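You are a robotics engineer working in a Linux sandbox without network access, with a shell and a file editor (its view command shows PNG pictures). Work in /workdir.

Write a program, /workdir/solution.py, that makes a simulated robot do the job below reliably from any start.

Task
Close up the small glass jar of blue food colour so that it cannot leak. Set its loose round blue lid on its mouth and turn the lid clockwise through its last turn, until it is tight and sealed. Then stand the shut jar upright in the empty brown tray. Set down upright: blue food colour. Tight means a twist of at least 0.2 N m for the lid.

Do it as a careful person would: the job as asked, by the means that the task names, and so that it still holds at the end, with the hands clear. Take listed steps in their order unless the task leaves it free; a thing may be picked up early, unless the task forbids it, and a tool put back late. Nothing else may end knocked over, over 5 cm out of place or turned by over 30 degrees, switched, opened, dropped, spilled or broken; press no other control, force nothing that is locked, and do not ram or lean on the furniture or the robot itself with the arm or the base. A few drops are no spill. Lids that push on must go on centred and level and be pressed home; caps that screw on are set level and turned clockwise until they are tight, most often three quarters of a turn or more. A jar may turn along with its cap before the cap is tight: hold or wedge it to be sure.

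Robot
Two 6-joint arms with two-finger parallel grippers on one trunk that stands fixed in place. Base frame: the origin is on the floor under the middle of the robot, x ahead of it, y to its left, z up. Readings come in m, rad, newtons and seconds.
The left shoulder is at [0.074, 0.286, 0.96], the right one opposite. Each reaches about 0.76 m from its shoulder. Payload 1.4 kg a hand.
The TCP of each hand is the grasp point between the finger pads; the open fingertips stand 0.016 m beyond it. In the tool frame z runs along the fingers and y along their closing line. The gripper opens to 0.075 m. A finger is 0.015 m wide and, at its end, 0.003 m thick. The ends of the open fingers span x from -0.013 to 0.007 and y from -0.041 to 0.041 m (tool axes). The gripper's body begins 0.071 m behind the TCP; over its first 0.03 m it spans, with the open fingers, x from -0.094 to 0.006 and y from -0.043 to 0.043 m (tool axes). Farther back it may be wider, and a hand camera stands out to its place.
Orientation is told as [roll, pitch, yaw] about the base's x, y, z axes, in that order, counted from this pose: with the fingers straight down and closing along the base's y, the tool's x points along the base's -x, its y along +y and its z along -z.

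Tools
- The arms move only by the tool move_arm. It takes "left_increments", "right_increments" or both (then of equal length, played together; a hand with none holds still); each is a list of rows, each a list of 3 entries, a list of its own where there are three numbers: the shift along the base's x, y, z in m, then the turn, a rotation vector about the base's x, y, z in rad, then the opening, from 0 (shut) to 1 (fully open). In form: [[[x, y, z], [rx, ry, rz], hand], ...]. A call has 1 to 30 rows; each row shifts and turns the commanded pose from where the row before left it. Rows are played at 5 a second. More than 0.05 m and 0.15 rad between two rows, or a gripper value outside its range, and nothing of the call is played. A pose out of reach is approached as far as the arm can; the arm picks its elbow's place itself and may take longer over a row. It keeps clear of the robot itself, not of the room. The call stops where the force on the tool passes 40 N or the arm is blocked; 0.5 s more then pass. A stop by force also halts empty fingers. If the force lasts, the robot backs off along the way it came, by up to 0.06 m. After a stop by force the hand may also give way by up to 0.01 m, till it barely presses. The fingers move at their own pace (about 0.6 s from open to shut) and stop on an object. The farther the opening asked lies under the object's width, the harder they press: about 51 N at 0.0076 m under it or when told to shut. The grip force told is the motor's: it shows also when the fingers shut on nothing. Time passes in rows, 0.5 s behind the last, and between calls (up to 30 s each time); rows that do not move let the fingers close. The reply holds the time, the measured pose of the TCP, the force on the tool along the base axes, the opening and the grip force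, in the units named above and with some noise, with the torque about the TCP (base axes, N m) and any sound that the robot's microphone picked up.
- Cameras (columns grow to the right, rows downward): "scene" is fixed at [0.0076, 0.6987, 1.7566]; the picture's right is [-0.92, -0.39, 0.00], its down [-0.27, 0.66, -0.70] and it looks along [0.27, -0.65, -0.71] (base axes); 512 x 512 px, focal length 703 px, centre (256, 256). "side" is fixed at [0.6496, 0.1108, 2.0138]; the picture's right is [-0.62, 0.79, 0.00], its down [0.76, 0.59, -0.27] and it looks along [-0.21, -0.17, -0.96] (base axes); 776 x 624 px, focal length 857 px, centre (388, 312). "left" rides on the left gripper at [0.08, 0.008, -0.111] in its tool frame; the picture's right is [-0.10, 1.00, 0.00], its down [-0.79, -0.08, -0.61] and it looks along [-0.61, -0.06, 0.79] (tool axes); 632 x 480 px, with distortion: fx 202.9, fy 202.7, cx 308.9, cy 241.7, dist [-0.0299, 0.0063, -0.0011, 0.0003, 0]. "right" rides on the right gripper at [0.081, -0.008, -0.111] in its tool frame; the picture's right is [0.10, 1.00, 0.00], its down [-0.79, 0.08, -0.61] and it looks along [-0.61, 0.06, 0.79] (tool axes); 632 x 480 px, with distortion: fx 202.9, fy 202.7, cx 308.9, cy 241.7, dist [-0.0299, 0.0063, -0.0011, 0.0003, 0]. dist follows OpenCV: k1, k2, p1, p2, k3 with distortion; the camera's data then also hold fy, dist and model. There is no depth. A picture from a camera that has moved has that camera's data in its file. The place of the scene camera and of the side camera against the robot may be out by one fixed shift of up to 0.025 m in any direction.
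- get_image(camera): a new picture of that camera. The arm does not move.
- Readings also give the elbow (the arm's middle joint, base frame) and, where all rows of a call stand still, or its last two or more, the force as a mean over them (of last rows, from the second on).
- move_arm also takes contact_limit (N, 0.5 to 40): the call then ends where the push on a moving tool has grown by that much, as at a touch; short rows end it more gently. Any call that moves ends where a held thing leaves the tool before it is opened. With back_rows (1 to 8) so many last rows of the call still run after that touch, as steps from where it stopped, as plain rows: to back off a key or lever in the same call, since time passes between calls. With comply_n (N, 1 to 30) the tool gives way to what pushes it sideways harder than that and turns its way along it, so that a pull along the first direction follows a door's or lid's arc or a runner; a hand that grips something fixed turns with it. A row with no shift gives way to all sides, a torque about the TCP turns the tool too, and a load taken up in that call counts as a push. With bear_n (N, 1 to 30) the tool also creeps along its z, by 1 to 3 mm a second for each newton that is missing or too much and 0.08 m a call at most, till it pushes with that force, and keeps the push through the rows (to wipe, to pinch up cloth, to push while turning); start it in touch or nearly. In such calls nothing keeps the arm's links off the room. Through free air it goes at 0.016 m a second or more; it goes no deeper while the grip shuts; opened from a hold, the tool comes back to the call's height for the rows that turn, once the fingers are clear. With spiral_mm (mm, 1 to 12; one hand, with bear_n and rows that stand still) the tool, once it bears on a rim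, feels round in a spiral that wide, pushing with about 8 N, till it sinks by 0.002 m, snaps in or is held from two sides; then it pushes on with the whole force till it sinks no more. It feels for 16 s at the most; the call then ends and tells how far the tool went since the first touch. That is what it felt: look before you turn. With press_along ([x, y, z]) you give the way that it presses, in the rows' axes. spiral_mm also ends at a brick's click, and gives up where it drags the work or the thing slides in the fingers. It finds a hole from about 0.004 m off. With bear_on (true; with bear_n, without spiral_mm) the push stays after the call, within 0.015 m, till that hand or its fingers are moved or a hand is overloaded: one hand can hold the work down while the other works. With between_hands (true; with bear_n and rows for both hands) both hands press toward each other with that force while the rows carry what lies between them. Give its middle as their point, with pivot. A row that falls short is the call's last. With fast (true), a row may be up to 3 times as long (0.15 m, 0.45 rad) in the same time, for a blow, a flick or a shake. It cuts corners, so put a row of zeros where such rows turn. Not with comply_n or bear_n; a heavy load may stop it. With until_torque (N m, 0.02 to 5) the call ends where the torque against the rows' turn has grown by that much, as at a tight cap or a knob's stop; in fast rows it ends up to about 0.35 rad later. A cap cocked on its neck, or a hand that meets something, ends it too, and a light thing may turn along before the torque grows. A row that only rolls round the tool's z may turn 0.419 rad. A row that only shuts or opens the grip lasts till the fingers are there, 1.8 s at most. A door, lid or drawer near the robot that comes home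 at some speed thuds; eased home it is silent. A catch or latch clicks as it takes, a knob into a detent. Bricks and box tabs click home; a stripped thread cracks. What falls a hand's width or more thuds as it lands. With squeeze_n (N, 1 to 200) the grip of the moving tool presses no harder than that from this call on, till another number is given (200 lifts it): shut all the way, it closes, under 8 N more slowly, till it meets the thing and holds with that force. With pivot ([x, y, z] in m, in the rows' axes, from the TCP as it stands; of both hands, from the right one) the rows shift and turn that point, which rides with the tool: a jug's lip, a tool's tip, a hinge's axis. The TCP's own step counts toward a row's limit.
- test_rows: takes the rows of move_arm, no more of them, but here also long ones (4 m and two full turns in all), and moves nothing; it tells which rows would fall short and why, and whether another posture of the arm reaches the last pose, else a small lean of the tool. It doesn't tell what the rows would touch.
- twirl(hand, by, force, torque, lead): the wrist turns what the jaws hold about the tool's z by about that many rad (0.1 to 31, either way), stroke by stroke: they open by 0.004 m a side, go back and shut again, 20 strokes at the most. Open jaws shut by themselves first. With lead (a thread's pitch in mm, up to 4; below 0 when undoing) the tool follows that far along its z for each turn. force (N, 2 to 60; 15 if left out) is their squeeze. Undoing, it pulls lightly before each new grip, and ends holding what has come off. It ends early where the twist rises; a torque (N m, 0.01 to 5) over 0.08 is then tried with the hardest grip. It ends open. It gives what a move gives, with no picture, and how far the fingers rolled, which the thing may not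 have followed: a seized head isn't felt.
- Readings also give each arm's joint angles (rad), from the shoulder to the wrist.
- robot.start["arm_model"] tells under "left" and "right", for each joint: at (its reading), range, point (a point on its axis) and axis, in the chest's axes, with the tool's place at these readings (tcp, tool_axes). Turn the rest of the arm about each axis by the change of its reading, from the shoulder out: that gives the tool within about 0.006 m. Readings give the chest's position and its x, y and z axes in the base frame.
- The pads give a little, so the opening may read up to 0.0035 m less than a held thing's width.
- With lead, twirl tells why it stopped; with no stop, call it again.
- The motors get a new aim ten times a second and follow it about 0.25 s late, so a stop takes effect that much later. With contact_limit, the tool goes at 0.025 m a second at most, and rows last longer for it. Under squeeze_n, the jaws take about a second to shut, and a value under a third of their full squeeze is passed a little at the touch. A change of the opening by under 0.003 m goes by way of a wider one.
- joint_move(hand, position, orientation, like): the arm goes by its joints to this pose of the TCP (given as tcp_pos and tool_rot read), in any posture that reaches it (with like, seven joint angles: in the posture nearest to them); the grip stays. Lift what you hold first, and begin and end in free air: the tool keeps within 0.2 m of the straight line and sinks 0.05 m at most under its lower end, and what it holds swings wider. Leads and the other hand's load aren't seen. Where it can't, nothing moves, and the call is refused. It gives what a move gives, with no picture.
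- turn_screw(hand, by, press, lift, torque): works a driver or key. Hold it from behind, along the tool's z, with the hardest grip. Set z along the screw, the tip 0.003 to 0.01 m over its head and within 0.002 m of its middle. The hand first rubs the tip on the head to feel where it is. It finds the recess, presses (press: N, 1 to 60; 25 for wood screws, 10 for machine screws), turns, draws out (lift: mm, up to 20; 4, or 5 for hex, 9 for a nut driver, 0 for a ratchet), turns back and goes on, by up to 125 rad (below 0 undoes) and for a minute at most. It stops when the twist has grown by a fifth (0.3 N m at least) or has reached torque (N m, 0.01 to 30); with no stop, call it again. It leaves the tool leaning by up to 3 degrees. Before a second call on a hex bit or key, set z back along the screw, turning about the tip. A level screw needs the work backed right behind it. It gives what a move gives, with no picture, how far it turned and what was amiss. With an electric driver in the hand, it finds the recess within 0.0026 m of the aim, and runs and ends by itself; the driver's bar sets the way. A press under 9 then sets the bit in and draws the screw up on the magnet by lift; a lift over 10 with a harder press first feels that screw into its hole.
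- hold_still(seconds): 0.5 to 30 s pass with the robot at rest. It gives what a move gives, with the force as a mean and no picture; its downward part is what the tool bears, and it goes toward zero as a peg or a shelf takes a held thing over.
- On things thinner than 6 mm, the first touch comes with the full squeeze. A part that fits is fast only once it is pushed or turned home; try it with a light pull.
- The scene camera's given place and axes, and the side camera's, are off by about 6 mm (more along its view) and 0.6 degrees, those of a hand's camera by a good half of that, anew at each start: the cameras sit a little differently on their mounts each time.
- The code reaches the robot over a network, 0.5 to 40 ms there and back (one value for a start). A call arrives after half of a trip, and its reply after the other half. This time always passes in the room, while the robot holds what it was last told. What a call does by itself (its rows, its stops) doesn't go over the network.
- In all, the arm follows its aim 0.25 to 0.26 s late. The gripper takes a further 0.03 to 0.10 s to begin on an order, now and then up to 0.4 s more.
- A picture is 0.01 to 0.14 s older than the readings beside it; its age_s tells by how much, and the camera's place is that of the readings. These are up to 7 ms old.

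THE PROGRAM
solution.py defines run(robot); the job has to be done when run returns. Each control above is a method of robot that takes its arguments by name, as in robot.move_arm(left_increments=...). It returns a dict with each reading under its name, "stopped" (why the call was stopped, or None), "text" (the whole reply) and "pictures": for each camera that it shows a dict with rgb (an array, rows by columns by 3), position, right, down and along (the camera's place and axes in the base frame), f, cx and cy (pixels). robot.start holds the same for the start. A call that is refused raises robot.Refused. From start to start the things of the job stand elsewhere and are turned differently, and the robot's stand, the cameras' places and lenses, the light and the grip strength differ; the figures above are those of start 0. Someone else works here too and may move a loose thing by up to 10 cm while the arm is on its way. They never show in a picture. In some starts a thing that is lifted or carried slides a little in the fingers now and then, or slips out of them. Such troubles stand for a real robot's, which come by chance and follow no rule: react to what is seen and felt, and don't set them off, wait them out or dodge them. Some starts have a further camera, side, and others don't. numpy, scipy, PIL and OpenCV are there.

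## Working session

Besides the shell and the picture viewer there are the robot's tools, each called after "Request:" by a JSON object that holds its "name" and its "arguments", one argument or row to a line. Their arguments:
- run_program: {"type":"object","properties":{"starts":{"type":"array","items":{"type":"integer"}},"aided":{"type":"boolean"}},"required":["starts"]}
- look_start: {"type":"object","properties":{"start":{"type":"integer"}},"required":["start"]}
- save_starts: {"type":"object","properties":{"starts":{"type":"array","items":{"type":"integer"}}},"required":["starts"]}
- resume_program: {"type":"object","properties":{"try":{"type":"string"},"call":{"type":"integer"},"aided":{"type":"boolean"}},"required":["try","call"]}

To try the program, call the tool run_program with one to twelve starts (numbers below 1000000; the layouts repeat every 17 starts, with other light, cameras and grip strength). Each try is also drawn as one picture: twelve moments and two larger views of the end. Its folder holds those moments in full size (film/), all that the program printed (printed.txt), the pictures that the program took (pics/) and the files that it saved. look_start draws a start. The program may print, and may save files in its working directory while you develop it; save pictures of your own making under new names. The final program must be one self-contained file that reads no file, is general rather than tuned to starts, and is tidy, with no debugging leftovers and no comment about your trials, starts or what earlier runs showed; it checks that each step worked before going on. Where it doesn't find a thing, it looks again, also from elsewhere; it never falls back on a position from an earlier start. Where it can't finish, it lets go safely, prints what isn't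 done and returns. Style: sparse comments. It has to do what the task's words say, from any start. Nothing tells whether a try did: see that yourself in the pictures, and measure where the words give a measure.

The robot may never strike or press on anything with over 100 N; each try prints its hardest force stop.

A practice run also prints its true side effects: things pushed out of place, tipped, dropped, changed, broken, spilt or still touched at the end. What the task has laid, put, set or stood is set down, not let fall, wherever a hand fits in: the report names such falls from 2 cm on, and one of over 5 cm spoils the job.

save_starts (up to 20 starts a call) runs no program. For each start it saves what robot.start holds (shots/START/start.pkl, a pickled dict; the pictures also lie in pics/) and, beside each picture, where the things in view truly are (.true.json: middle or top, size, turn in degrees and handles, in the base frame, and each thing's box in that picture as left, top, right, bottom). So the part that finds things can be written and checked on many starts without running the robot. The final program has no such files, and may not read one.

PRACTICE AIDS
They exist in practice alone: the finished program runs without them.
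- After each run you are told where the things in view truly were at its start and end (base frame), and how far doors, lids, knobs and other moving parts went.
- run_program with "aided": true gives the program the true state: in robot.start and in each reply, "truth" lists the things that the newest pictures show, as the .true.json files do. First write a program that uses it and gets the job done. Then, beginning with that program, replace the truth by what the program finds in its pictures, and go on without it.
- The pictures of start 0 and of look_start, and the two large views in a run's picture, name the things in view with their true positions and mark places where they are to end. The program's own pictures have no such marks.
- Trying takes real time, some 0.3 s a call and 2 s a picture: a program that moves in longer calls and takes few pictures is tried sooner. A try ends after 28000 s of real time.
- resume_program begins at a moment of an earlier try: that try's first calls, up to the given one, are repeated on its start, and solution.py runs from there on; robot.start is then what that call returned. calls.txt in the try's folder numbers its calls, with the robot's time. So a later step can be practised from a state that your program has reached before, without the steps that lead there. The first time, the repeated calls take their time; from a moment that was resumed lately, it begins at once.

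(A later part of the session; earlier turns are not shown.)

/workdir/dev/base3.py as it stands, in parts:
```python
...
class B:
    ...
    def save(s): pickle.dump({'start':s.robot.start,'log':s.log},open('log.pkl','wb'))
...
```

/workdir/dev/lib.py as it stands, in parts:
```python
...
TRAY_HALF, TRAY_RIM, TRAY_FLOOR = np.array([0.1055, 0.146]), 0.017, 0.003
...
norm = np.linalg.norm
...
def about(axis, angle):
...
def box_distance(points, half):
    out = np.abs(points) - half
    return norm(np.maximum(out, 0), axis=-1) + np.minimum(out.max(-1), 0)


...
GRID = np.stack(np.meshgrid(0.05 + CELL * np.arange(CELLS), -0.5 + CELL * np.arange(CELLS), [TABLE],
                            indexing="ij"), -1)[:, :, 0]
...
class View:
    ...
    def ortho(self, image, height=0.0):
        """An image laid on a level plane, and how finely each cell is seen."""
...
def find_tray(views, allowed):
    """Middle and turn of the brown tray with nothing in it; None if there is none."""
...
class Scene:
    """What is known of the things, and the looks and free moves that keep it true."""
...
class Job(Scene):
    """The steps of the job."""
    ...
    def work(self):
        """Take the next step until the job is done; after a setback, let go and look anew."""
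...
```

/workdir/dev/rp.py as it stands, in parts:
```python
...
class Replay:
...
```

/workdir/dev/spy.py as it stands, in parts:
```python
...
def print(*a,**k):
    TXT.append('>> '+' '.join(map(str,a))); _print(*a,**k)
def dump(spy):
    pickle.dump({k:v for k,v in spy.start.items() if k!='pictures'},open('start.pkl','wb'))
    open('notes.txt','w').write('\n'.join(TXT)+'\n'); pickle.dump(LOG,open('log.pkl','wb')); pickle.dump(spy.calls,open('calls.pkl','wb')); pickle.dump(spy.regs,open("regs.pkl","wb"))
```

Request:
{"name": "run_program", "arguments": {
  "starts": [31,30,22,23,24,25,26,27,28,34],
  "aided": true
}}

```text
start 31: the program ran to its end; ended at 517 s after 542 calls; force stops 0; side effects: none; picture: runs/024_start31/film.png
truly, at the start (base frame, m): blue food colour jar middle [0.752, -0.148, 0.81], turned 118.0 degrees; rack tray top [0.448, 0.062, 0.763], turned 30.0 degrees; spare tray middle [0.448, 0.062, 0.768], turned 30.0 degrees; dessert fork middle [0.334, 0.43, 0.767], turned -43.0 degrees; lid middle [0.658, -0.177, 0.769], turned -45.0 degrees; leaf jelly middle [0.465, 0.395, 0.773]; fork tray middle [0.333, 0.446, 0.768], turned -44.0 degrees; leaf jelly middle [0.5, 0.379, 0.773]
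truly, at the end (base frame, m): blue food colour jar middle [0.455, 0.068, 0.813], turned 160.0 degrees; rack tray top [0.448, 0.062, 0.763], turned 30.0 degrees; dessert fork middle [0.334, 0.43, 0.767], turned -43.0 degrees; fork tray middle [0.333, 0.446, 0.768], turned -44.0 degrees; dessert fork middle [0.333, 0.463, 0.767], turned 137.0 degrees; leaf jelly middle [0.465, 0.395, 0.773]; leaf jelly middle [0.5, 0.379, 0.773]; leaf jelly middle [0.481, 0.443, 0.773]; leaf jelly middle [0.51, 0.421, 0.773]; leaf jelly middle [0.536, 0.372, 0.773]; lid middle [0.455, 0.068, 0.857], turned 64.0 degrees; rose jelly middle [0.371, 0.557, 0.773]; leaf jelly middle [0.545, 0.415, 0.773]; blossom jelly middle [0.503, 0.488, 0.771]; leaf jelly middle [0.569, 0.357, 0.773]; blossom jelly middle [0.543, 0.469, 0.771]
Looking again, as the jar has slipped in the fingers.
DONE 516.4 542 turned 271 J [455  68 813] y160 t0 L [455  68 857] y64 t0

start 30: the program ran to its end; ended at 362 s after 371 calls; force stops 0; side effects: none; picture: runs/024_start30/film.png
truly, at the start (base frame, m): blue food colour jar middle [0.509, 0.064, 0.81], turned -63.0 degrees; rack tray top [0.228, 0.177, 0.763], turned -118.0 degrees; spare tray middle [0.228, 0.177, 0.768], turned -118.0 degrees; leaf jelly middle [0.394, 0.414, 0.773]; leaf jelly middle [0.359, 0.43, 0.773]; leaf jelly middle [0.43, 0.408, 0.773]; leaf jelly middle [0.463, 0.393, 0.773]; tall cup middle [0.563, 0.293, 0.783], turned 156.0 degrees; leaf jelly middle [0.497, 0.384, 0.773]; hair tie middle [0.599, 0.111, 0.762]; dessert fork middle [0.228, 0.465, 0.767], turned -43.0 degrees; leaf jelly middle [0.404, 0.456, 0.773]; leaf jelly middle [0.439, 0.451, 0.773]; leaf jelly middle [0.475,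 0.434, 0.773]; leaf jelly middle [0.375, 0.478, 0.773]; lid middle [0.552, -0.141, 0.769], turned -45.0 degrees
truly, at the end (base frame, m): blue food colour jar middle [0.232, 0.177, 0.813], turned 17.0 degrees; rack tray top [0.228, 0.177, 0.763], turned -118.0 degrees; lid middle [0.232, 0.177, 0.857], turned 146.0 degrees; spare tray middle [0.228, 0.177, 0.768], turned -118.0 degrees; leaf jelly middle [0.359, 0.43, 0.773]; leaf jelly middle [0.394, 0.414, 0.773]; leaf jelly middle [0.43, 0.408, 0.773]; leaf jelly middle [0.404, 0.456, 0.773]; leaf jelly middle [0.463, 0.393, 0.773]; leaf jelly middle [0.375, 0.478, 0.773]; leaf jelly middle [0.439, 0.451, 0.773]; dessert fork middle [0.228, 0.465, 0.767], turned -43.0 degrees; leaf jelly middle [0.497, 0.384, 0.773]; leaf jelly middle [0.475, 0.434, 0.773]; fork tray middle [0.227, 0.482, 0.768], turned -44.0 degrees; dessert fork middle [0.226, 0.498, 0.767], turned 137.0 degrees
Looking again, as the tray is not where it was.
DONE 361.5 371 turned 284 J [232 177 813] y17 t0 L [232 177 857] y146 t0

start 22: the program ran to its end; ended at 334 s after 343 calls; force stops 0; side effects: none; picture: runs/024_start22/film.png
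truly, at the start (base frame, m): blue food colour jar middle [0.562, 0.105, 0.81], turned 147.0 degrees; rack tray top [0.345, 0.191, 0.763], turned 53.0 degrees; spare tray middle [0.345, 0.191, 0.768], turned 53.0 degrees; dessert fork middle [0.334, 0.501, 0.767], turned -43.0 degrees; leaf jelly middle [0.465, 0.465, 0.773]; leaf jelly middle [0.5, 0.45, 0.773]; fork tray middle [0.333, 0.517, 0.768], turned -44.0 degrees; lid middle [0.658, -0.106, 0.769], turned -45.0 degrees; leaf jelly middle [0.536, 0.443, 0.773]
truly, at the end (base frame, m): blue food colour jar middle [0.347, 0.194, 0.813], turned 167.0 degrees; rack tray top [0.345, 0.191, 0.763], turned 53.0 degrees; lid middle [0.347, 0.194, 0.857], turned 86.0 degrees; spare tray middle [0.345, 0.191, 0.768], turned 53.0 degrees; dessert fork middle [0.334, 0.501, 0.767], turned -43.0 degrees; leaf jelly middle [0.465, 0.465, 0.773]; fork tray middle [0.333, 0.517, 0.768], turned -44.0 degrees; leaf jelly middle [0.5, 0.45, 0.773]; dessert fork middle [0.333, 0.534, 0.767], turned 137.0 degrees; leaf jelly middle [0.536, 0.443, 0.773]; leaf jelly middle [0.481, 0.513, 0.773]; leaf jelly middle [0.51, 0.491, 0.773]; leaf jelly middle [0.569, 0.428, 0.773]; leaf jelly middle [0.545, 0.486, 0.773]; blossom jelly middle [0.503, 0.558, 0.771]; leaf jelly middle [0.603, 0.419, 0.773]
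DONE 333.5 343 turned 272 J [347 194 813] y167 t0 L [347 194 857] y86 t0

start 23: the program ran to its end; ended at 375 s after 400 calls; force stops 0; side effects: none; picture: runs/024_start23/film.png
truly, at the start (base frame, m): blue food colour jar middle [0.532, -0.077, 0.81], turned -25.0 degrees; rack tray top [0.288, 0.164, 0.763], turned 35.0 degrees; spare tray middle [0.288, 0.164, 0.768], turned 35.0 degrees; lid middle [0.658, -0.177, 0.769], turned -45.0 degrees; dessert fork middle [0.334, 0.43, 0.767], turned -43.0 degrees; leaf jelly middle [0.465, 0.395, 0.773]; fork tray middle [0.333, 0.446, 0.768], turned -44.0 degrees; leaf jelly middle [0.5, 0.379, 0.773]; dessert fork middle [0.333, 0.463, 0.767], turned 137.0 degrees; leaf jelly middle [0.536, 0.372, 0.773]
truly, at the end (base frame, m): blue food colour jar middle [0.29, 0.166, 0.813], turned 8.0 degrees; rack tray top [0.289, 0.164, 0.763], turned 35.0 degrees; lid middle [0.29, 0.166, 0.857], turned 90.0 degrees; dessert fork middle [0.334, 0.43, 0.767], turned -43.0 degrees; fork tray middle [0.333, 0.446, 0.768], turned -44.0 degrees; dessert fork middle [0.333, 0.463, 0.767], turned 137.0 degrees; leaf jelly middle [0.465, 0.395, 0.773]; leaf jelly middle [0.5, 0.379, 0.773]; spare tray middle [0.289, 0.164, 0.768], turned 35.0 degrees; leaf jelly middle [0.481, 0.443, 0.773]; leaf jelly middle [0.51, 0.421, 0.773]; leaf jelly middle [0.536, 0.372, 0.773]; rose jelly middle [0.371, 0.557, 0.773]; leaf jelly middle [0.545, 0.415, 0.773]; blossom jelly middle [0.503, 0.488, 0.771]; leaf jelly middle [0.569, 0.357, 0.773]
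DONE 375.2 400 turned 277 J [290 166 813] y8 t0 L [290 166 857] y90 t0

start 24: the program ran to its end; ended at 366 s after 376 calls; force stops 0; side effects: none; picture: runs/024_start24/film.png
truly, at the start (base frame, m): blue food colour jar middle [0.631, -0.083, 0.81], turned -102.0 degrees; rack tray top [0.301, 0.135, 0.763], turned -38.0 degrees; spare tray middle [0.301, 0.135, 0.768], turned -38.0 degrees; lid middle [0.552, -0.141, 0.769], turned -45.0 degrees; hair tie middle [0.599, 0.111, 0.762]; tall cup middle [0.563, 0.293, 0.783], turned 156.0 degrees; leaf jelly middle [0.394, 0.414, 0.773]; leaf jelly middle [0.43, 0.408, 0.773]; leaf jelly middle [0.463, 0.393, 0.773]; leaf jelly middle [0.359, 0.43, 0.773]; leaf jelly middle [0.497, 0.384, 0.773]; leaf jelly middle [0.404, 0.456, 0.773]; cup lid middle [0.582, 0.352, 0.785], turned 156.0 degrees; leaf jelly middle [0.475, 0.433, 0.773]; leaf jelly middle [0.439, 0.451, 0.773]; dessert fork middle [0.228, 0.465, 0.767], turned -43.0 degrees
truly, at the end (base frame, m): blue food colour jar middle [0.303, 0.144, 0.813], turned -72.0 degrees; rack tray top [0.301, 0.135, 0.763], turned -38.0 degrees; lid middle [0.303, 0.144, 0.857], turned 78.0 degrees; leaf jelly middle [0.359, 0.43, 0.773]; leaf jelly middle [0.394, 0.414, 0.773]; leaf jelly middle [0.43, 0.408, 0.773]; leaf jelly middle [0.404, 0.456, 0.773]; leaf jelly middle [0.463, 0.393, 0.773]; leaf jelly middle [0.375, 0.478, 0.773]; leaf jelly middle [0.439, 0.451, 0.773]; dessert fork middle [0.228, 0.465, 0.767], turned -43.0 degrees; leaf jelly middle [0.497, 0.384, 0.773]; leaf jelly middle [0.475, 0.433, 0.773]; fork tray middle [0.227, 0.482, 0.768], turned -44.0 degrees; spare tray middle [0.301, 0.135,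 0.768], turned -38.0 degrees; blossom jelly middle [0.397, 0.523, 0.771]
Looking again, as the jar has slipped in the fingers.
DONE 365.9 376 turned 272 J [303 144 813] y-72 t0 L [303 144 857] y78 t0

start 25: the program ran to its end; ended at 340 s after 357 calls; force stops 0; side effects: none; picture: runs/024_start25/film.png
truly, at the start (base frame, m): blue food colour jar middle [0.566, 0.013, 0.81], turned -123.0 degrees; rack tray top [0.368, 0.149, 0.763], turned 31.0 degrees; spare tray middle [0.368, 0.149, 0.768], turned 31.0 degrees; lid middle [0.587, -0.106, 0.769], turned -45.0 degrees; hair tie crimp middle [0.618, 0.13, 0.762], turned -45.0 degrees; hair tie middle [0.634, 0.147, 0.762]; tall cup middle [0.598, 0.329, 0.783], turned 156.0 degrees; leaf jelly middle [0.429, 0.45, 0.773]; leaf jelly middle [0.394, 0.466, 0.773]; leaf jelly middle [0.465, 0.443, 0.773]; leaf jelly middle [0.498, 0.428, 0.773]; hair tie crimp middle [0.684, 0.093, 0.762], turned -45.0 degrees; leaf jelly middle [0.532, 0.419, 0.773]; hair tie middle [0.7, 0.109, 0.762]; dessert fork middle [0.263, 0.501, 0.767], turned -43.0 degrees
truly, at the end (base frame, m): blue food colour jar middle [0.371, 0.153, 0.813], turned -104.0 degrees; rack tray top [0.368, 0.149, 0.763], turned 31.0 degrees; lid middle [0.371, 0.153, 0.857], turned 75.0 degrees; leaf jelly middle [0.394, 0.466, 0.773]; leaf jelly middle [0.429, 0.45, 0.773]; leaf jelly middle [0.465, 0.443, 0.773]; dessert fork middle [0.263, 0.501, 0.767], turned -43.0 degrees; spare tray middle [0.368, 0.149, 0.768], turned 31.0 degrees; leaf jelly middle [0.498, 0.428, 0.773]; leaf jelly middle [0.44, 0.492, 0.773]; leaf jelly middle [0.41, 0.513, 0.773]; fork tray middle [0.262, 0.517, 0.768], turned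 -44.0 degrees; leaf jelly middle [0.474, 0.486, 0.773]; leaf jelly middle [0.532, 0.419, 0.773]; dessert fork middle [0.262, 0.534, 0.767], turned 137.0 degrees; leaf jelly middle [0.511, 0.469, 0.773]
DONE 340.0 357 turned 272 J [371 153 813] y-104 t0 L [371 153 857] y75 t0

start 26: the program ran to its end; ended at 326 s after 330 calls; force stops 0; side effects: none; picture: runs/024_start26/film.png
truly, at the start (base frame, m): blue food colour jar middle [0.448, -0.031, 0.81], turned 155.0 degrees; rack tray top [0.2, 0.227, 0.763], turned 40.0 degrees; spare tray middle [0.2, 0.227, 0.768], turned 40.0 degrees; lid middle [0.552, -0.141, 0.769], turned -45.0 degrees; leaf jelly middle [0.394, 0.414, 0.773]; tall cup middle [0.563, 0.293, 0.783], turned 156.0 degrees; leaf jelly middle [0.359, 0.43, 0.773]; leaf jelly middle [0.43, 0.408, 0.773]; leaf jelly middle [0.463, 0.393, 0.773]; hair tie middle [0.599, 0.111, 0.762]; leaf jelly middle [0.497, 0.384, 0.773]; leaf jelly middle [0.404, 0.456, 0.773]; dessert fork middle [0.228, 0.465, 0.767], turned -43.0 degrees; leaf jelly middle [0.439, 0.451, 0.773]; leaf jelly middle [0.475, 0.433, 0.773]; leaf jelly middle [0.375, 0.478, 0.773]
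truly, at the end (base frame, m): blue food colour jar middle [0.239, 0.227, 0.813], turned -113.0 degrees; rack tray top [0.2, 0.227, 0.763], turned 40.0 degrees; lid middle [0.239, 0.227, 0.857], turned 154.0 degrees; leaf jelly middle [0.359, 0.43, 0.773]; leaf jelly middle [0.394, 0.414, 0.773]; leaf jelly middle [0.43, 0.408, 0.773]; leaf jelly middle [0.404, 0.456, 0.773]; leaf jelly middle [0.463, 0.393, 0.773]; leaf jelly middle [0.375, 0.478, 0.773]; leaf jelly middle [0.439, 0.451, 0.773]; dessert fork middle [0.228, 0.465, 0.767], turned -43.0 degrees; spare tray middle [0.2, 0.227, 0.768], turned 40.0 degrees; leaf jelly middle [0.497, 0.384, 0.773]; leaf jelly middle [0.475, 0.433, 0.773]; fork tray middle [0.227, 0.482, 0.768], turned -44.0 degrees; blossom jelly middle [0.397, 0.523, 0.771]
DONE 325.4 330 turned 271 J [239 227 813] y-113 t0 L [239 227 857] y154 t0

start 27: the program ran to its end; ended at 286 s after 291 calls; force stops 0; side effects: none; picture: runs/024_start27/film.png
truly, at the start (base frame, m): blue food colour jar middle [0.521, -0.053, 0.81], turned 115.0 degrees; rack tray top [0.383, 0.204, 0.763], turned -35.0 degrees; spare tray middle [0.383, 0.204, 0.768], turned -35.0 degrees; lid middle [0.658, -0.106, 0.769], turned -45.0 degrees; leaf jelly middle [0.465, 0.465, 0.773]; dessert fork middle [0.334, 0.501, 0.767], turned -43.0 degrees; leaf jelly middle [0.5, 0.45, 0.773]; leaf jelly middle [0.536, 0.443, 0.773]; fork tray middle [0.333, 0.517, 0.768], turned -44.0 degrees; leaf jelly middle [0.569, 0.428, 0.773]; hair tie crimp middle [0.689, 0.13, 0.762], turned -45.0 degrees; dessert fork middle [0.333, 0.534, 0.767], turned 137.0 degrees; tall cup middle [0.669, 0.328, 0.783], turned 156.0 degrees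; leaf jelly middle [0.51, 0.491, 0.773]; leaf jelly middle [0.603, 0.419, 0.773]; hair tie middle [0.705, 0.146, 0.762]
truly, at the end (base frame, m): blue food colour jar middle [0.386, 0.208, 0.813], turned 147.0 degrees; rack tray top [0.383, 0.204, 0.763], turned -35.0 degrees; lid middle [0.386, 0.208, 0.857], turned 87.0 degrees; spare tray middle [0.383, 0.204, 0.768], turned -35.0 degrees; dessert fork middle [0.334, 0.501, 0.767], turned -43.0 degrees; leaf jelly middle [0.465, 0.465, 0.773]; fork tray middle [0.333, 0.517, 0.768], turned -44.0 degrees; leaf jelly middle [0.5, 0.45, 0.773]; dessert fork middle [0.333, 0.534, 0.767], turned 137.0 degrees; leaf jelly middle [0.536, 0.443, 0.773]; leaf jelly middle [0.481, 0.513, 0.773]; leaf jelly middle [0.51, 0.491, 0.773]; leaf jelly middle [0.569, 0.428, 0.773]; leaf jelly middle [0.545, 0.486, 0.773]; leaf jelly middle [0.603, 0.419, 0.773]; blossom jelly middle [0.503, 0.558, 0.771]
DONE 286.3 291 turned 269 J [386 208 813] y147 t0 L [386 208 857] y87 t0

start 28: the program ran to its end; ended at 338 s after 336 calls; force stops 0; side effects: none; picture: runs/024_start28/film.png
truly, at the start (base frame, m): blue food colour jar middle [0.553, -0.056, 0.81], turned 92.0 degrees; rack tray top [0.296, 0.173, 0.763], turned 27.0 degrees; spare tray middle [0.296, 0.173, 0.768], turned 27.0 degrees; leaf jelly middle [0.465, 0.395, 0.773]; leaf jelly middle [0.5, 0.379, 0.773]; dessert fork middle [0.334, 0.43, 0.767], turned -43.0 degrees; leaf jelly middle [0.536, 0.373, 0.773]; fork tray middle [0.333, 0.446, 0.768], turned -44.0 degrees; leaf jelly middle [0.569, 0.357, 0.773]; lid middle [0.658, -0.177, 0.769], turned -45.0 degrees; dessert fork middle [0.333, 0.463, 0.767], turned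 137.0 degrees; leaf jelly middle [0.51, 0.421, 0.773]; tall cup middle [0.669, 0.258, 0.783], turned 156.0 degrees; leaf jelly middle [0.603, 0.349, 0.773]; leaf jelly middle [0.481, 0.443, 0.773]; leaf jelly middle [0.545, 0.416, 0.773]
truly, at the end (base frame, m): blue food colour jar middle [0.298, 0.178, 0.813], turned 128.0 degrees; rack tray top [0.296, 0.173, 0.763], turned 27.0 degrees; lid middle [0.298, 0.178, 0.857], turned 95.0 degrees; dessert fork middle [0.334, 0.43, 0.767], turned -43.0 degrees; fork tray middle [0.333, 0.446, 0.768], turned -44.0 degrees; dessert fork middle [0.333, 0.463, 0.767], turned 137.0 degrees; leaf jelly middle [0.465, 0.395, 0.773]; spare tray middle [0.296, 0.173, 0.768], turned 27.0 degrees; leaf jelly middle [0.5, 0.379, 0.773]; leaf jelly middle [0.481, 0.443, 0.773]; leaf jelly middle [0.51, 0.421, 0.773]; leaf jelly middle [0.536, 0.373, 0.773]; rose jelly middle [0.371, 0.558, 0.773]; leaf jelly middle [0.545, 0.416, 0.773]; blossom jelly middle [0.503, 0.488, 0.771]; leaf jelly middle [0.569, 0.357, 0.773]
DONE 338.2 336 turned 272 J [298 178 813] y128 t0 L [298 178 857] y95 t0

start 34: the program ran to its end; ended at 311 s after 315 calls; force stops 0; side effects: none; picture: runs/024_start34/film.png
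truly, at the start (base frame, m): blue food colour jar middle [0.51, -0.165, 0.81], turned -102.0 degrees; rack tray top [0.273, 0.127, 0.763], turned -153.0 degrees; spare tray middle [0.273, 0.127, 0.768], turned -153.0 degrees; leaf jelly middle [0.429, 0.379, 0.773]; hair tie middle [0.634, 0.076, 0.762]; leaf jelly middle [0.395, 0.395, 0.773]; leaf jelly middle [0.465, 0.372, 0.773]; tall cup middle [0.598, 0.258, 0.783], turned 156.0 degrees; lid middle [0.587, -0.177, 0.769], turned -45.0 degrees; dessert fork middle [0.263, 0.43, 0.767], turned -43.0 degrees; leaf jelly middle [0.498, 0.357, 0.773]; leaf jelly middle [0.532, 0.348, 0.773]
truly, at the end (base frame, m): blue food colour jar middle [0.277, 0.133, 0.813], turned -40.0 degrees; rack tray top [0.273, 0.127, 0.763], turned -153.0 degrees; lid middle [0.277, 0.133, 0.857], turned 111.0 degrees; leaf jelly middle [0.395, 0.395, 0.773]; leaf jelly middle [0.429, 0.379, 0.773]; dessert fork middle [0.263, 0.43, 0.767], turned -43.0 degrees; leaf jelly middle [0.41, 0.443, 0.773]; fork tray middle [0.262, 0.446, 0.768], turned -44.0 degrees; leaf jelly middle [0.465, 0.372, 0.773]; leaf jelly middle [0.44, 0.421, 0.773]; dessert fork middle [0.262, 0.463, 0.767], turned 137.0 degrees; leaf jelly middle [0.475, 0.415, 0.773]; leaf jelly middle [0.498, 0.357, 0.773]; blossom jelly middle [0.432, 0.488, 0.771]; leaf jelly middle [0.511, 0.398, 0.773]; blossom jelly middle [0.472, 0.469, 0.771]
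DONE 310.9 315 turned 271 J [277 133 813] y-40 t0 L [277 133 857] y111 t0
```

```bash
cd /workdir; python3 dev/s.py 024 | cut -c1-620
```

```text
024_start22 worth {'jar': 0.07, 'lid': 0.46} err 3.6 sight 0.66 tilt 2 
   seating (0.70 r+18/47 r+39/47 [563 106 860.] 0.12) P capping (0 None None) shift jar (0.83 r+39/48 r+37/48 [468 8 760.] 0.01) capping (0.41 r+85/79 l-55/28) [turned=271.60 twist=0.80] shift jar (0.90 r+37/48 r+60/48 [344 190 763.] 0.03) 
   >> DONE 333.5 343 turned 272 J [347 194 813] y167 t0 L [347 194 857] y86 t0
024_start23 worth {'jar': 0.07, 'lid': 0.4} err 9.8 sight 0.65 tilt 3 
   seating (0.94 r+12/36 r+25/36 [533 -78 860.] 0.12) P P P P capping (0.20 r+61/79 l-59/36) shift jar (0.79 r+25/48 r+27/48 [487 -78 760.] 0.01) capping (0.83 r+75/84 l-61/36) [turned=277.38 twist=0.69] shift jar (0.90 r+27/48 r+64/48 [288 164 763.] 0.03) 
   >> DONE 375.2 400 turned 277 J [290 166 813] y8 t0 L [290 166 857] y90 t0
024_start24 worth {'jar': 0.13, 'lid': 0.44} err 5.0 sight 0.61 tilt 3 
   seating (0.94 r+18/36 r+21/36 [632 -85 860.] 0.12) P capping (0 None None) shift jar (0.29 r+21/48 r+29/48 [432 -97 760.] 0.01) capping (0.45 r+77/79 l-66/36) [turned=271.52 twist=0.82] shift jar (0.90 r+29/48 r+61/48 [300 134 763.] 0.03) SLIDE#279[ -2.  -2. -36.] 
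   >> Looking again, as the jar has slipped in the fingers.
   aside place=[407 -42 760.] shift jar (0.90 r+37/48 r+61/48 [300 134 763.] 0.03) 
   >> DONE 365.9 376 turned 272 J [303 144 813] y-72 t0 L [303 144 857] y78 t0
024_start25 worth {'jar': 0.11, 'lid': 0.37} err 3.2 sight 0.60 tilt 2 
   seating (0.94 r+20/36 r+32/36 [567 12 860.] 0.12) P P P capping (0 None None) shift jar (0.83 r+32/48 r+30/48 [469 -63 760.] 0.01) capping (0.83 r+78/84 l-51/28) [turned=272.21 twist=0.77] shift jar (0.90 r+29/48 r+56/48 [368 148 763.] 0.03) 
   >> DONE 340.0 357 turned 272 J [371 153 813] y-104 t0 L [371 153 857] y75 t0
024_start26 worth {'jar': 0.17, 'lid': 0.46} err 3.6 sight 0.63 tilt 2 
   seating (1.00 r+18/30 r+35/30 [450 -29 860.] 0.12) P capping (0 None None) shift jar (0.59 r+35/48 r+22/48 [ 471 -130 760.] 0.01) capping (0.71 r+71/84 l-66/52) [turned=271.40 twist=0.92] shift jar (0.82 r+23/48 r+119/48 [236 221 763.] 0.03) 
   >> DONE 325.4 330 turned 271 J [239 227 813] y-113 t0 L [239 227 857] y154 t0
024_start27 worth {'jar': 0.03, 'lid': 0.44} err 5.7 sight 0.67 tilt 2 
   seating (0.82 r+18/42 r+28/42 [524 -53 860.] 0.12) P capping (0.77 r+76/84 l-47/28) [turned=269.18 twist=0.71] shift jar (0.90 r+28/48 r+57/48 [386 204 763.] 0.03) 
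   >> DONE 286.3 291 turned 269 J [386 208 813] y147 t0 L [386 208 857] y87 t0
024_start28 worth {'jar': 0.19, 'lid': 0.48} err 3.2 sight 0.64 tilt 2 
   seating (1.00 r+12/30 r+26/30 [556 -57 860.] 0.12) P capping (0 None None) shift jar (0.80 r+26/48 r+27/48 [487 -78 760.] 0.01) capping (0.78 r+75/84 l-61/44) [turned=271.90 twist=0.75] shift jar (0.90 r+27/48 r+63/48 [298 174 763.] 0.03) 
   >> DONE 338.2 336 turned 272 J [298 178 813] y128 t0 L [298 178 857] y95 t0
024_start30 worth {'jar': 0.23, 'lid': 0.44} err 2.2 sight 0.60 tilt 3 
   seating (0.95 r+18/30 r+39/30 [510 64 860.] 0.12) P P capping (0 None None) shift jar (0.84 r+39/48 r+35/48 [400 -61 760.] 0.01) capping (0.50 r+83/79 l-66/36) [turned=283.83 twist=0.74] shift jar (0.90 r+35/48 r+131/48 [228 176 763.] 0.03) 
   >> Looking again, as the tray is not where it was.
   SLIDE#347[ 3. -2. -5.] aside place=[232 171 763.] 
   >> DONE 361.5 371 turned 284 J [232 177 813] y17 t0 L [232 177 857] y146 t0
024_start31 worth {'jar': 0.19, 'lid': 0.42} err 4.5 sight 0.66 tilt 3 
   seating (0 None None None None) shift jar (0.80 r+0/62 r+20/62 [666 -76 760.] 0.01) SLIDE#73[-1. -1. -5.] seating (0.70 r+24/47 r+20/47 [671 -74 860.] 0.12) P P P P P capping (0 None None) shift jar (0.24 r+20/48 r+22/48 [ 523 -114 760.] 0.01) SLIDE#260[  5.   1. -18.] 
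   >> Looking again, as the jar has slipped in the fingers.
   aside place=[624 -88 760.] capping (0 None None) shift jar (0.28 r+21/48 r+22/48 [ 523 -114 760.] 0.01) capping (0.22 r+70/84 l-51/52) [turned=270.55 twist=0.70] shift jar (0.90 r+22/48 r+43/48 [450 64 763.] 0.03) SLIDE#507[-1. -0.  6.] SLIDE#510[ 0. -0. -6.] 
   >> DONE 516.4 542 turned 271 J [455  68 813] y160 t0 L [455  68 857] y64 t0
024_start34 worth {'jar': 0.12, 'lid': 0.42} err 3.6 sight 0.66 tilt 3 
   seating (0.69 r+13/16 r+17/16 [ 511 -166 860.] 0.12) P capping (0.20 r+65/84 l-46/44) shift jar (0.70 r+17/48 r+25/48 [ 453 -114 760.] 0.01) capping (0.81 r+73/84 l-66/44) [turned=270.87 twist=0.60] shift jar (0.90 r+25/48 r+75/48 [274 126 763.] 0.03) 
   >> DONE 310.9 315 turned 271 J [277 133 813] y-40 t0 L [277 133 857] y111 t0
```

View /workdir/runs/024_start31/film.png

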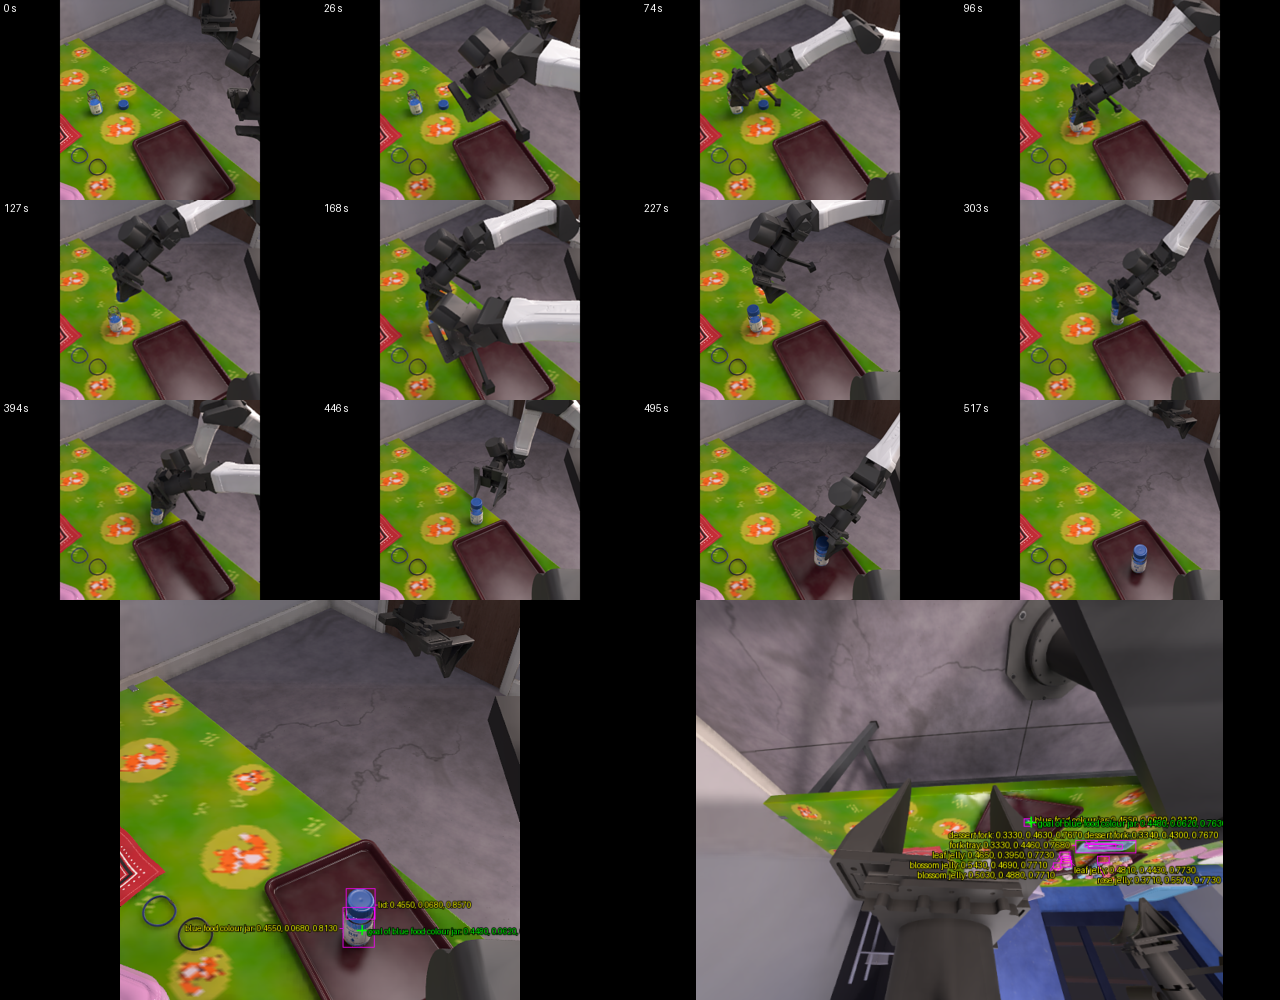

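```bash
cd /workdir; grep -n "tray\|Looking\|aside\|down" runs/024_start30/notes.txt | cut -c1-170; echo; grep -n "probe\|sight\|confirm jar" runs/024_start23/notes.txt | sed -n 1,45p | cut -c1-220
```

```text
1:31 #28 tray middle=[228. 176. 760.] | J [509  64 810] y-63 t0 L [ 552 -141  769] y-45 t0
37:150 #147 down foot=[409. -58. 761.] | J [406 -59 811] y-70 t2 L [405 -60 858] y-32 t2
71:317 #312 tray middle=[228. 176. 760.] | J [360   4 843] y-56 t0 L [360   4 888] y73 t0
81:338 #341 tray middle=[286. 148. 760.] | J [231 173 842] y17 t0 L [231 173 887] y145 t0
82:>> Looking again, as the tray is not where it was.
84:342 #347 aside place=[232. 171. 763.] | J [231 173 842] y17 t0 L [231 173 887] y145 t0
85:352 #360 down foot=[234. 175. 759.] | J [232 176 813] y17 t0 L [232 176 858] y146 t0
86:362 #371 tray middle=[228. 178. 760.] | J [232 177 813] y17 t0 L [232 177 857] y146 t0

6:48 #35 confirm jar foot=[528. -86. 760.] worth=0.07 n=3 | J [532 -77 810] y-25 t0 L [ 658 -177  769] y-45 t0
8:52 #39 confirm jar foot=[532. -78. 760.] worth=0.29 n=1 | J [532 -77 810] y-25 t0 L [ 658 -177  769] y-45 t0
11:69 #58 confirm jar foot=[533. -78. 760.] worth=0.25 n=3 | J [532 -77 810] y-25 t0 L [504 -89 917] y-32 t0
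12:69 #58 sight t=[502.4 -91.1 909.2] ax[0.2 0.6] f0.92 was=[504. -91. 908.] gap=37.80 | J [532 -77 810] y-25 t0 L [504 -89 917] y-32 t0
13:78 #67 confirm jar foot=[533. -78. 760.] worth=0.37 n=2 | J [532 -77 810] y-25 t0 L [535 -77 875] y-32 t1
14:78 #67 sight t=[535.2 -77.1 866.1] ax[-0.7  0.3] f0.91 was=[533. -79. 867.] gap=37.80 | J [532 -77 810] y-25 t0 L [535 -77 875] y-32 t1
15:84 #74 probe depth=[0.2 0.9 3. ] | J [532 -77 810] y-25 t0 L [534 -78 872] y-32 t2
16:84 #75 probe depth=[0.8 0.2 1.1] | J [532 -77 810] y-25 t0 L [534 -78 871] y-32 t2
17:85 #76 probe depth=[ 588.  948. -806.] | J [532 -77 810] y-25 t0 L [534 -78 869] y-32 t2
18:86 #77 probe depth=[ 0.9  1.3 -1. ] | J [533 -77 810] y-25 t0 L [534 -77 869] y-32 t2
19:87 #78 probe depth=[ 1.1  1.8 -1.1] | J [533 -77 810] y-25 t1 L [535 -77 869] y-32 t2
20:87 #79 probe depth=[ 2.8  2.6 -1.3] | J [533 -76 810] y-25 t1 L [536 -76 869] y-32 t2
21:93 #87 confirm jar foot=[533. -78. 760.] worth=0.36 n=2 | J [532 -77 810] y-25 t0 L [533 -77 879] y-32 t1
22:93 #87 sight t=[533.7 -77.8 869.3] ax[-0.6  0.2] f0.94 was=[533. -78. 869.] gap=37.80 | J [532 -77 810] y-25 t0 L [533 -77 879] y-32 t1
23:103 #101 probe depth=[-1.2 -0.9  2.3] | J [532 -77 810] y-25 t0 L [531 -78 872] y-32 t4
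24:104 #102 probe depth=[-1.3 -1.1  2.2] | J [532 -77 810] y-25 t0 L [531 -78 872] y-32 t4
25:105 #103 probe depth=[-1.5 -0.7  0.3] | J [533 -77 810] y-25 t0 L [531 -78 870] y-32 t4
26:106 #104 probe depth=[-0.4  0.1  0.2] | J [533 -77 810] y-25 t1 L [532 -78 870] y-32 t4
27:106 #105 probe depth=[ 2.5  0.9 -0.1] | J [535 -76 811] y-25 t3 L [535 -76 870] y-32 t3
28:107 #106 probe depth=[ 2.9  1.3 -0.3] | J [535 -76 811] y-25 t3 L [535 -76 870] y-32 t3
29:111 #112 confirm jar foot=[533. -78. 760.] worth=0.35 n=2 | J [533 -77 810] y-25 t0 L [532 -77 877] y-32 t1
30:111 #112 sight t=[532.5 -77.7 868. ] ax[-0.1  0.7] f0.96 was=[533. -77. 868.] gap=37.80 | J [533 -77 810] y-25 t0 L [532 -77 877] y-32 t1
31:116 #118 probe depth=[0.  0.5 6. ] | J [533 -77 810] y-25 t0 L [533 -78 876] y-32 t2
32:116 #119 probe depth=[-1.   0.   2.2] | J [533 -77 810] y-25 t0 L [532 -78 872] y-32 t2
33:117 #120 probe depth=[ 0.3  0.3 -0.3] | J [533 -77 810] y-25 t1 L [533 -77 870] y-32 t2
34:118 #121 probe depth=[ 861.  676. -283.] | J [534 -76 810] y-25 t1 L [534 -77 870] y-32 t2
35:118 #122 probe depth=[ 2.1  1.7 -0.8] | J [534 -76 811] y-25 t2 L [535 -76 869] y-32 t2
36:119 #123 probe depth=[ 2.7  2.1 -0.8] | J [535 -76 811] y-25 t3 L [535 -76 869] y-32 t1
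37:123 #129 confirm jar foot=[533. -78. 760.] worth=0.35 n=2 | J [533 -77 810] y-25 t0 L [532 -77 876] y-32 t1
38:123 #129 sight t=[532.6 -77.2 866.6] ax[-0.3  0.8] f0.99 was=[533. -77. 866.] gap=37.80 | J [533 -77 810] y-25 t0 L [532 -77 876] y-32 t1
39:127 #134 probe depth=[0.7 0.5 6.2] | J [533 -77 810] y-25 t0 L [534 -76 876] y-32 t0
40:128 #135 probe depth=[-1.3 -0.6 -2.6] | J [533 -77 810] y-25 t0 L [532 -77 867] y-32 t1
41:128 #136 probe depth=[-0.9  0.6 -2.7] | J [533 -77 810] y-25 t0 L [533 -77 867] y-32 t1
42:129 #137 probe depth=[-1.6 -0.1 -6.2] | J [533 -77 810] y-25 t0 L [532 -77 863] y-32 t2
46:149 #156 confirm jar foot=[533. -78. 760.] worth=0.36 n=2 | J [533 -77 810] y-25 t0 L [533 -77 857] y-32 t0
47:153 #161 confirm jar foot=[533. -78. 760.] worth=0.34 n=1 | J [533 -77 810] y-25 t0 L [533 -77 857] y-32 t0
49:164 #173 sight t=[531.5 -77.  771.3] ax[0.3 0.3] f0.84 was=[532. -77. 771.] gap=41.60 | J [532 -76 821] y-24 t0 L [532 -76 869] y-31 t0
50:167 #176 sight t=[487.7 -78.5 770.2] ax[0.2 0.3] f0.84 was=[488. -79. 770.] gap=41.60 | J [488 -77 820] y-21 t0 L [488 -77 868] y-29 t0
52:179 #191 confirm jar foot=[495. -74. 760.] worth=0.27 n=3 | J [495 -74 810] y-21 t0 L [495 -74 857] y-29 t0
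54:187 #200 confirm jar foot=[496. -74. 760.] worth=0.31 n=3 | J [495 -74 810] y-21 t0 L [495 -74 857] y-29 t0
55:194 #206 confirm jar foot=[495. -77. 760.] worth=0.28 n=1 | J [495 -74 810] y-21 t0 L [495 -74 857] y-29 t0
76:307 #316 confirm jar foot=[498. -72. 760.] worth=0.20 n=3 | J [497 -72 810] y-29 t0 L [497 -72 854] y54 t0
78:318 #325 confirm jar foot=[498. -72. 760.] worth=0.29 n=2 | J [497 -72 810] y-29 t0 L [497 -72 854] y54 t0
79:322 #330 confirm jar foot=[497. -72. 760.] worth=0.33 n=1 | J [497 -72 810] y-29 t0 L [497 -72 854] y54 t0
81:333 #341 sight t=[495.6 -72.9 791.8] ax[0.3 0.2] f0.75 was=[495. -74. 791.] gap=42.40 | J [495 -72 842] y-29 t0 L [495 -72 887] y54 t0
```

```bash
cd /workdir; for d in shots/*; do ls $d/pics | grep -c side.png; done | sort | uniq -c; ls shots | tr '\n' ' '; echo; ls runs | wc -l; for d in runs/02[2-4]*; do ls $d/pics | grep -c side.png; done | awk '$1==0' | wc -l
```

```text
     17 1
0 1 10 11 12 13 14 15 16 2 3 4 5 6 7 8 9 
85
0
```

```bash
cd /workdir; cat dev/rp.py; cat dev/t17.py; ls runs/024_start30/pics | tail -30
```

```text
"""Replay of a recorded run: robot that returns the recorded replies."""
import sys,pickle,glob,json,os; sys.path.insert(0,'/workdir/dev')
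import numpy as np
from PIL import Image
class End(Exception): pass
class Replay:
    class Refused(Exception): pass
    def __init__(s,run,stop=10**9):
        s.d=glob.glob(f'/workdir/runs/{run}')[0]; s.C=pickle.load(open(s.d+'/calls.pkl','rb')); s.n=0; s.stop=stop; s.T={}; s.t=0
        if os.path.exists(s.d+'/start.pkl'): s.start=pickle.load(open(s.d+'/start.pkl','rb'))
        else: s.start=pickle.load(open('/workdir/shots/%s/start.pkl'%s.d.split('start')[-1],'rb'))
        s.start['pictures']={f.split('_')[-1][:-4]:s.pic(f) for f in sorted(glob.glob(s.d+'/pics/000_*.png'))}
        s.P=[f for f in sorted(glob.glob(s.d+'/pics/*.png'),key=lambda f:int(os.path.basename(f).split('_')[0])) if '/000_' not in f]
    def pic(s,f):
        p=json.load(open(f[:-3]+'json')); p['rgb']=np.array(Image.open(f).convert('RGB')); return p
    def __getattr__(s,name):
        def f(**k):
            if s.n>=min(s.stop,len(s.C)): raise End()
            n,nm,r,T=s.C[s.n]; s.n+=1
            if nm!=name: raise End('diverged at %d: %s vs %s'%(n,name,nm))
            r=dict(r); r['text']=''; s.T=T; s.t=r.get('time_s',s.t)
            if name=='get_image': r['pictures']={k['camera']:s.pic(s.P.pop(0))}
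            return r
        return f
from rp import *
from lib import *
np.set_printoptions(suppress=True,precision=1,linewidth=200)
for run in sys.argv[1:]:
    R=Replay(run); j=Job(R); V=j.survey(); j.identify(V); D=[]
    T=R.T; me=(j.jar-T['jar']['centre'])*[1,1,0]
    print(run,'maperr',me*1e3,'lid',T['lid'] and (j.lid-T['lid']['centre'])[:2]*1e3,[np.degrees(h.zero) for h in j.hands])
    H={h.name:h for h in j.hands}; rd=j.hands[0].reading; none=0
    for n,nm,r,T in R.C[R.n:]:
        if nm=='get_image':
            f=R.P.pop(0); c=f.split('_')[-1][:-4]
            if c in H:
                h=H[c]; v=j.masked(View(R.pic(f),h)); p0,R0=h.pose
                if j.cloth.register(v) or j.cloth.search(v):
                    j.adopt(v); p,R1=h.pose; f,px=j.cloth.match(v,4); e=np.median(norm(v.project(GRID[tuple(j.cloth.marks[f].T)])-px,axis=1))
                    D.append([norm(p-p0)*1e3,np.degrees(norm(rotvec(R1@R0.T))),e])
                    if D[-1][0]>4: print('   ',n,c,len(f),np.round(D[-1],2),(p-p0)*1e3,np.degrees(h.q).round())
                elif v.place[2]<TABLE:
                    j.capped=True; j.jar=at(np.array(T['jar']['centre'])+me,0); b=j.jar.copy()
                    fd=examine([v],SHUT_JAR,j.jar,0.024)
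                    print('    low',n,'like',likeness([v],SHUT_JAR,j.jar),'worth %.2f'%fd.worth,(fd.foot-b)@h.pose[1]*1e3,'absent',[round(float(examine([v],SHUT_JAR,j.jar+d*h.pose[1][:,1],0.012).worth),2) for d in(-.06,.06)])
                else: none+=1
        elif nm!='test_rows': rd.update(r)
    print('    n',len(D),'unreg',none,'median',np.median(D,0).round(2),'max',np.max(D,0).round(2),[np.degrees(h.zero) for h in j.hands],flush=True)
355_right.json
355_right.png
358_right.json
358_right.png
361_right.json
361_right.png
364_right.json
364_right.png
368_right.json
368_right.png
371_right.json
371_right.png
372_scene.json
372_scene.png
373_side.json
373_side.png
377_right.json
377_right.png
378_scene.json
378_scene.png
379_side.json
379_side.png
400_right.json
400_right.png
402_left.json
402_left.png
403_scene.json
403_scene.png
404_side.json
404_side.png
```

```bash
cd /workdir/dev; cat > t30.py <<'EOF'
from rp import *
import lib
from lib import *
np.set_printoptions(suppress=True,precision=1,linewidth=200)
orig=Scene.check_tray
def ct(s,views):
    total, weight = 0, 0.02
    for view in views:
        brown, detail = view.ortho(view.brown, TRAY_RIM - 0.003)
        detail = np.minimum(detail, 0.5)
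        total, weight = total + (2 * brown - 1) * detail, weight + detail
    ev=(total/weight)
    pickle.dump((ev,s.planner.tray),open('/tmp/ev_%s_%d.pkl'%(RUN,s.robot.n),'wb'))
    t=find_tray(views, norm(GRID - s.planner.tray[0], axis=-1) < 0.15)
    def sc(T):
        gap=box_distance(((GRID-T[0])@about(2,T[1]))[...,:2],TRAY_HALF-.015)-.015
        i,a=gap<0,(gap>0)&(gap<.02); return ev[i].mean()-.5*ev[a].mean()
    print(RUN,s.robot.n,'known %.2f'%sc(s.planner.tray),t and '%.2f %s'%(sc(t),(t[0]-s.planner.tray[0])*1e3),flush=True)
    Image.fromarray(np.hstack([np.repeat(((ev+1)*127).astype('u1')[...,None],3,2)]+[cv2.resize(v.rgb,(480,480)) for v in views])).save('/tmp/ev_%s.png'%RUN)
    orig(s,views)
Scene.check_tray=ct
for RUN in sys.argv[1:]:
    try: Job(Replay(RUN)).work()
    except End as e: print('end',e)
EOF
OMP_NUM_THREADS=1 timeout 550 python3 t30.py 024_start30 024_start26 & OMP_NUM_THREADS=1 timeout 550 python3 t30.py 024_start34 024_start27; wait
```

```text
024_start30 312 known 0.93 0.93 [0. 0. 0.]
024_start34 265 known 0.94 0.94 [0. 2. 0.]
024_start34 291 known 0.77 0.78 [0. 2. 0.]
024_start30 341 known 0.55 0.66 [ 58. -28.   0.]
024_start27 242 known 1.13 1.13 [0. 2. 0.]
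024_start27 265 known 0.90 0.91 [0. 2. 0.]
Looking again, as the tray is not where it was.
024_start26 282 known 0.94 0.94 [2. 2. 0.]
024_start26 305 known 0.64 0.67 [4. 2. 0.]
```

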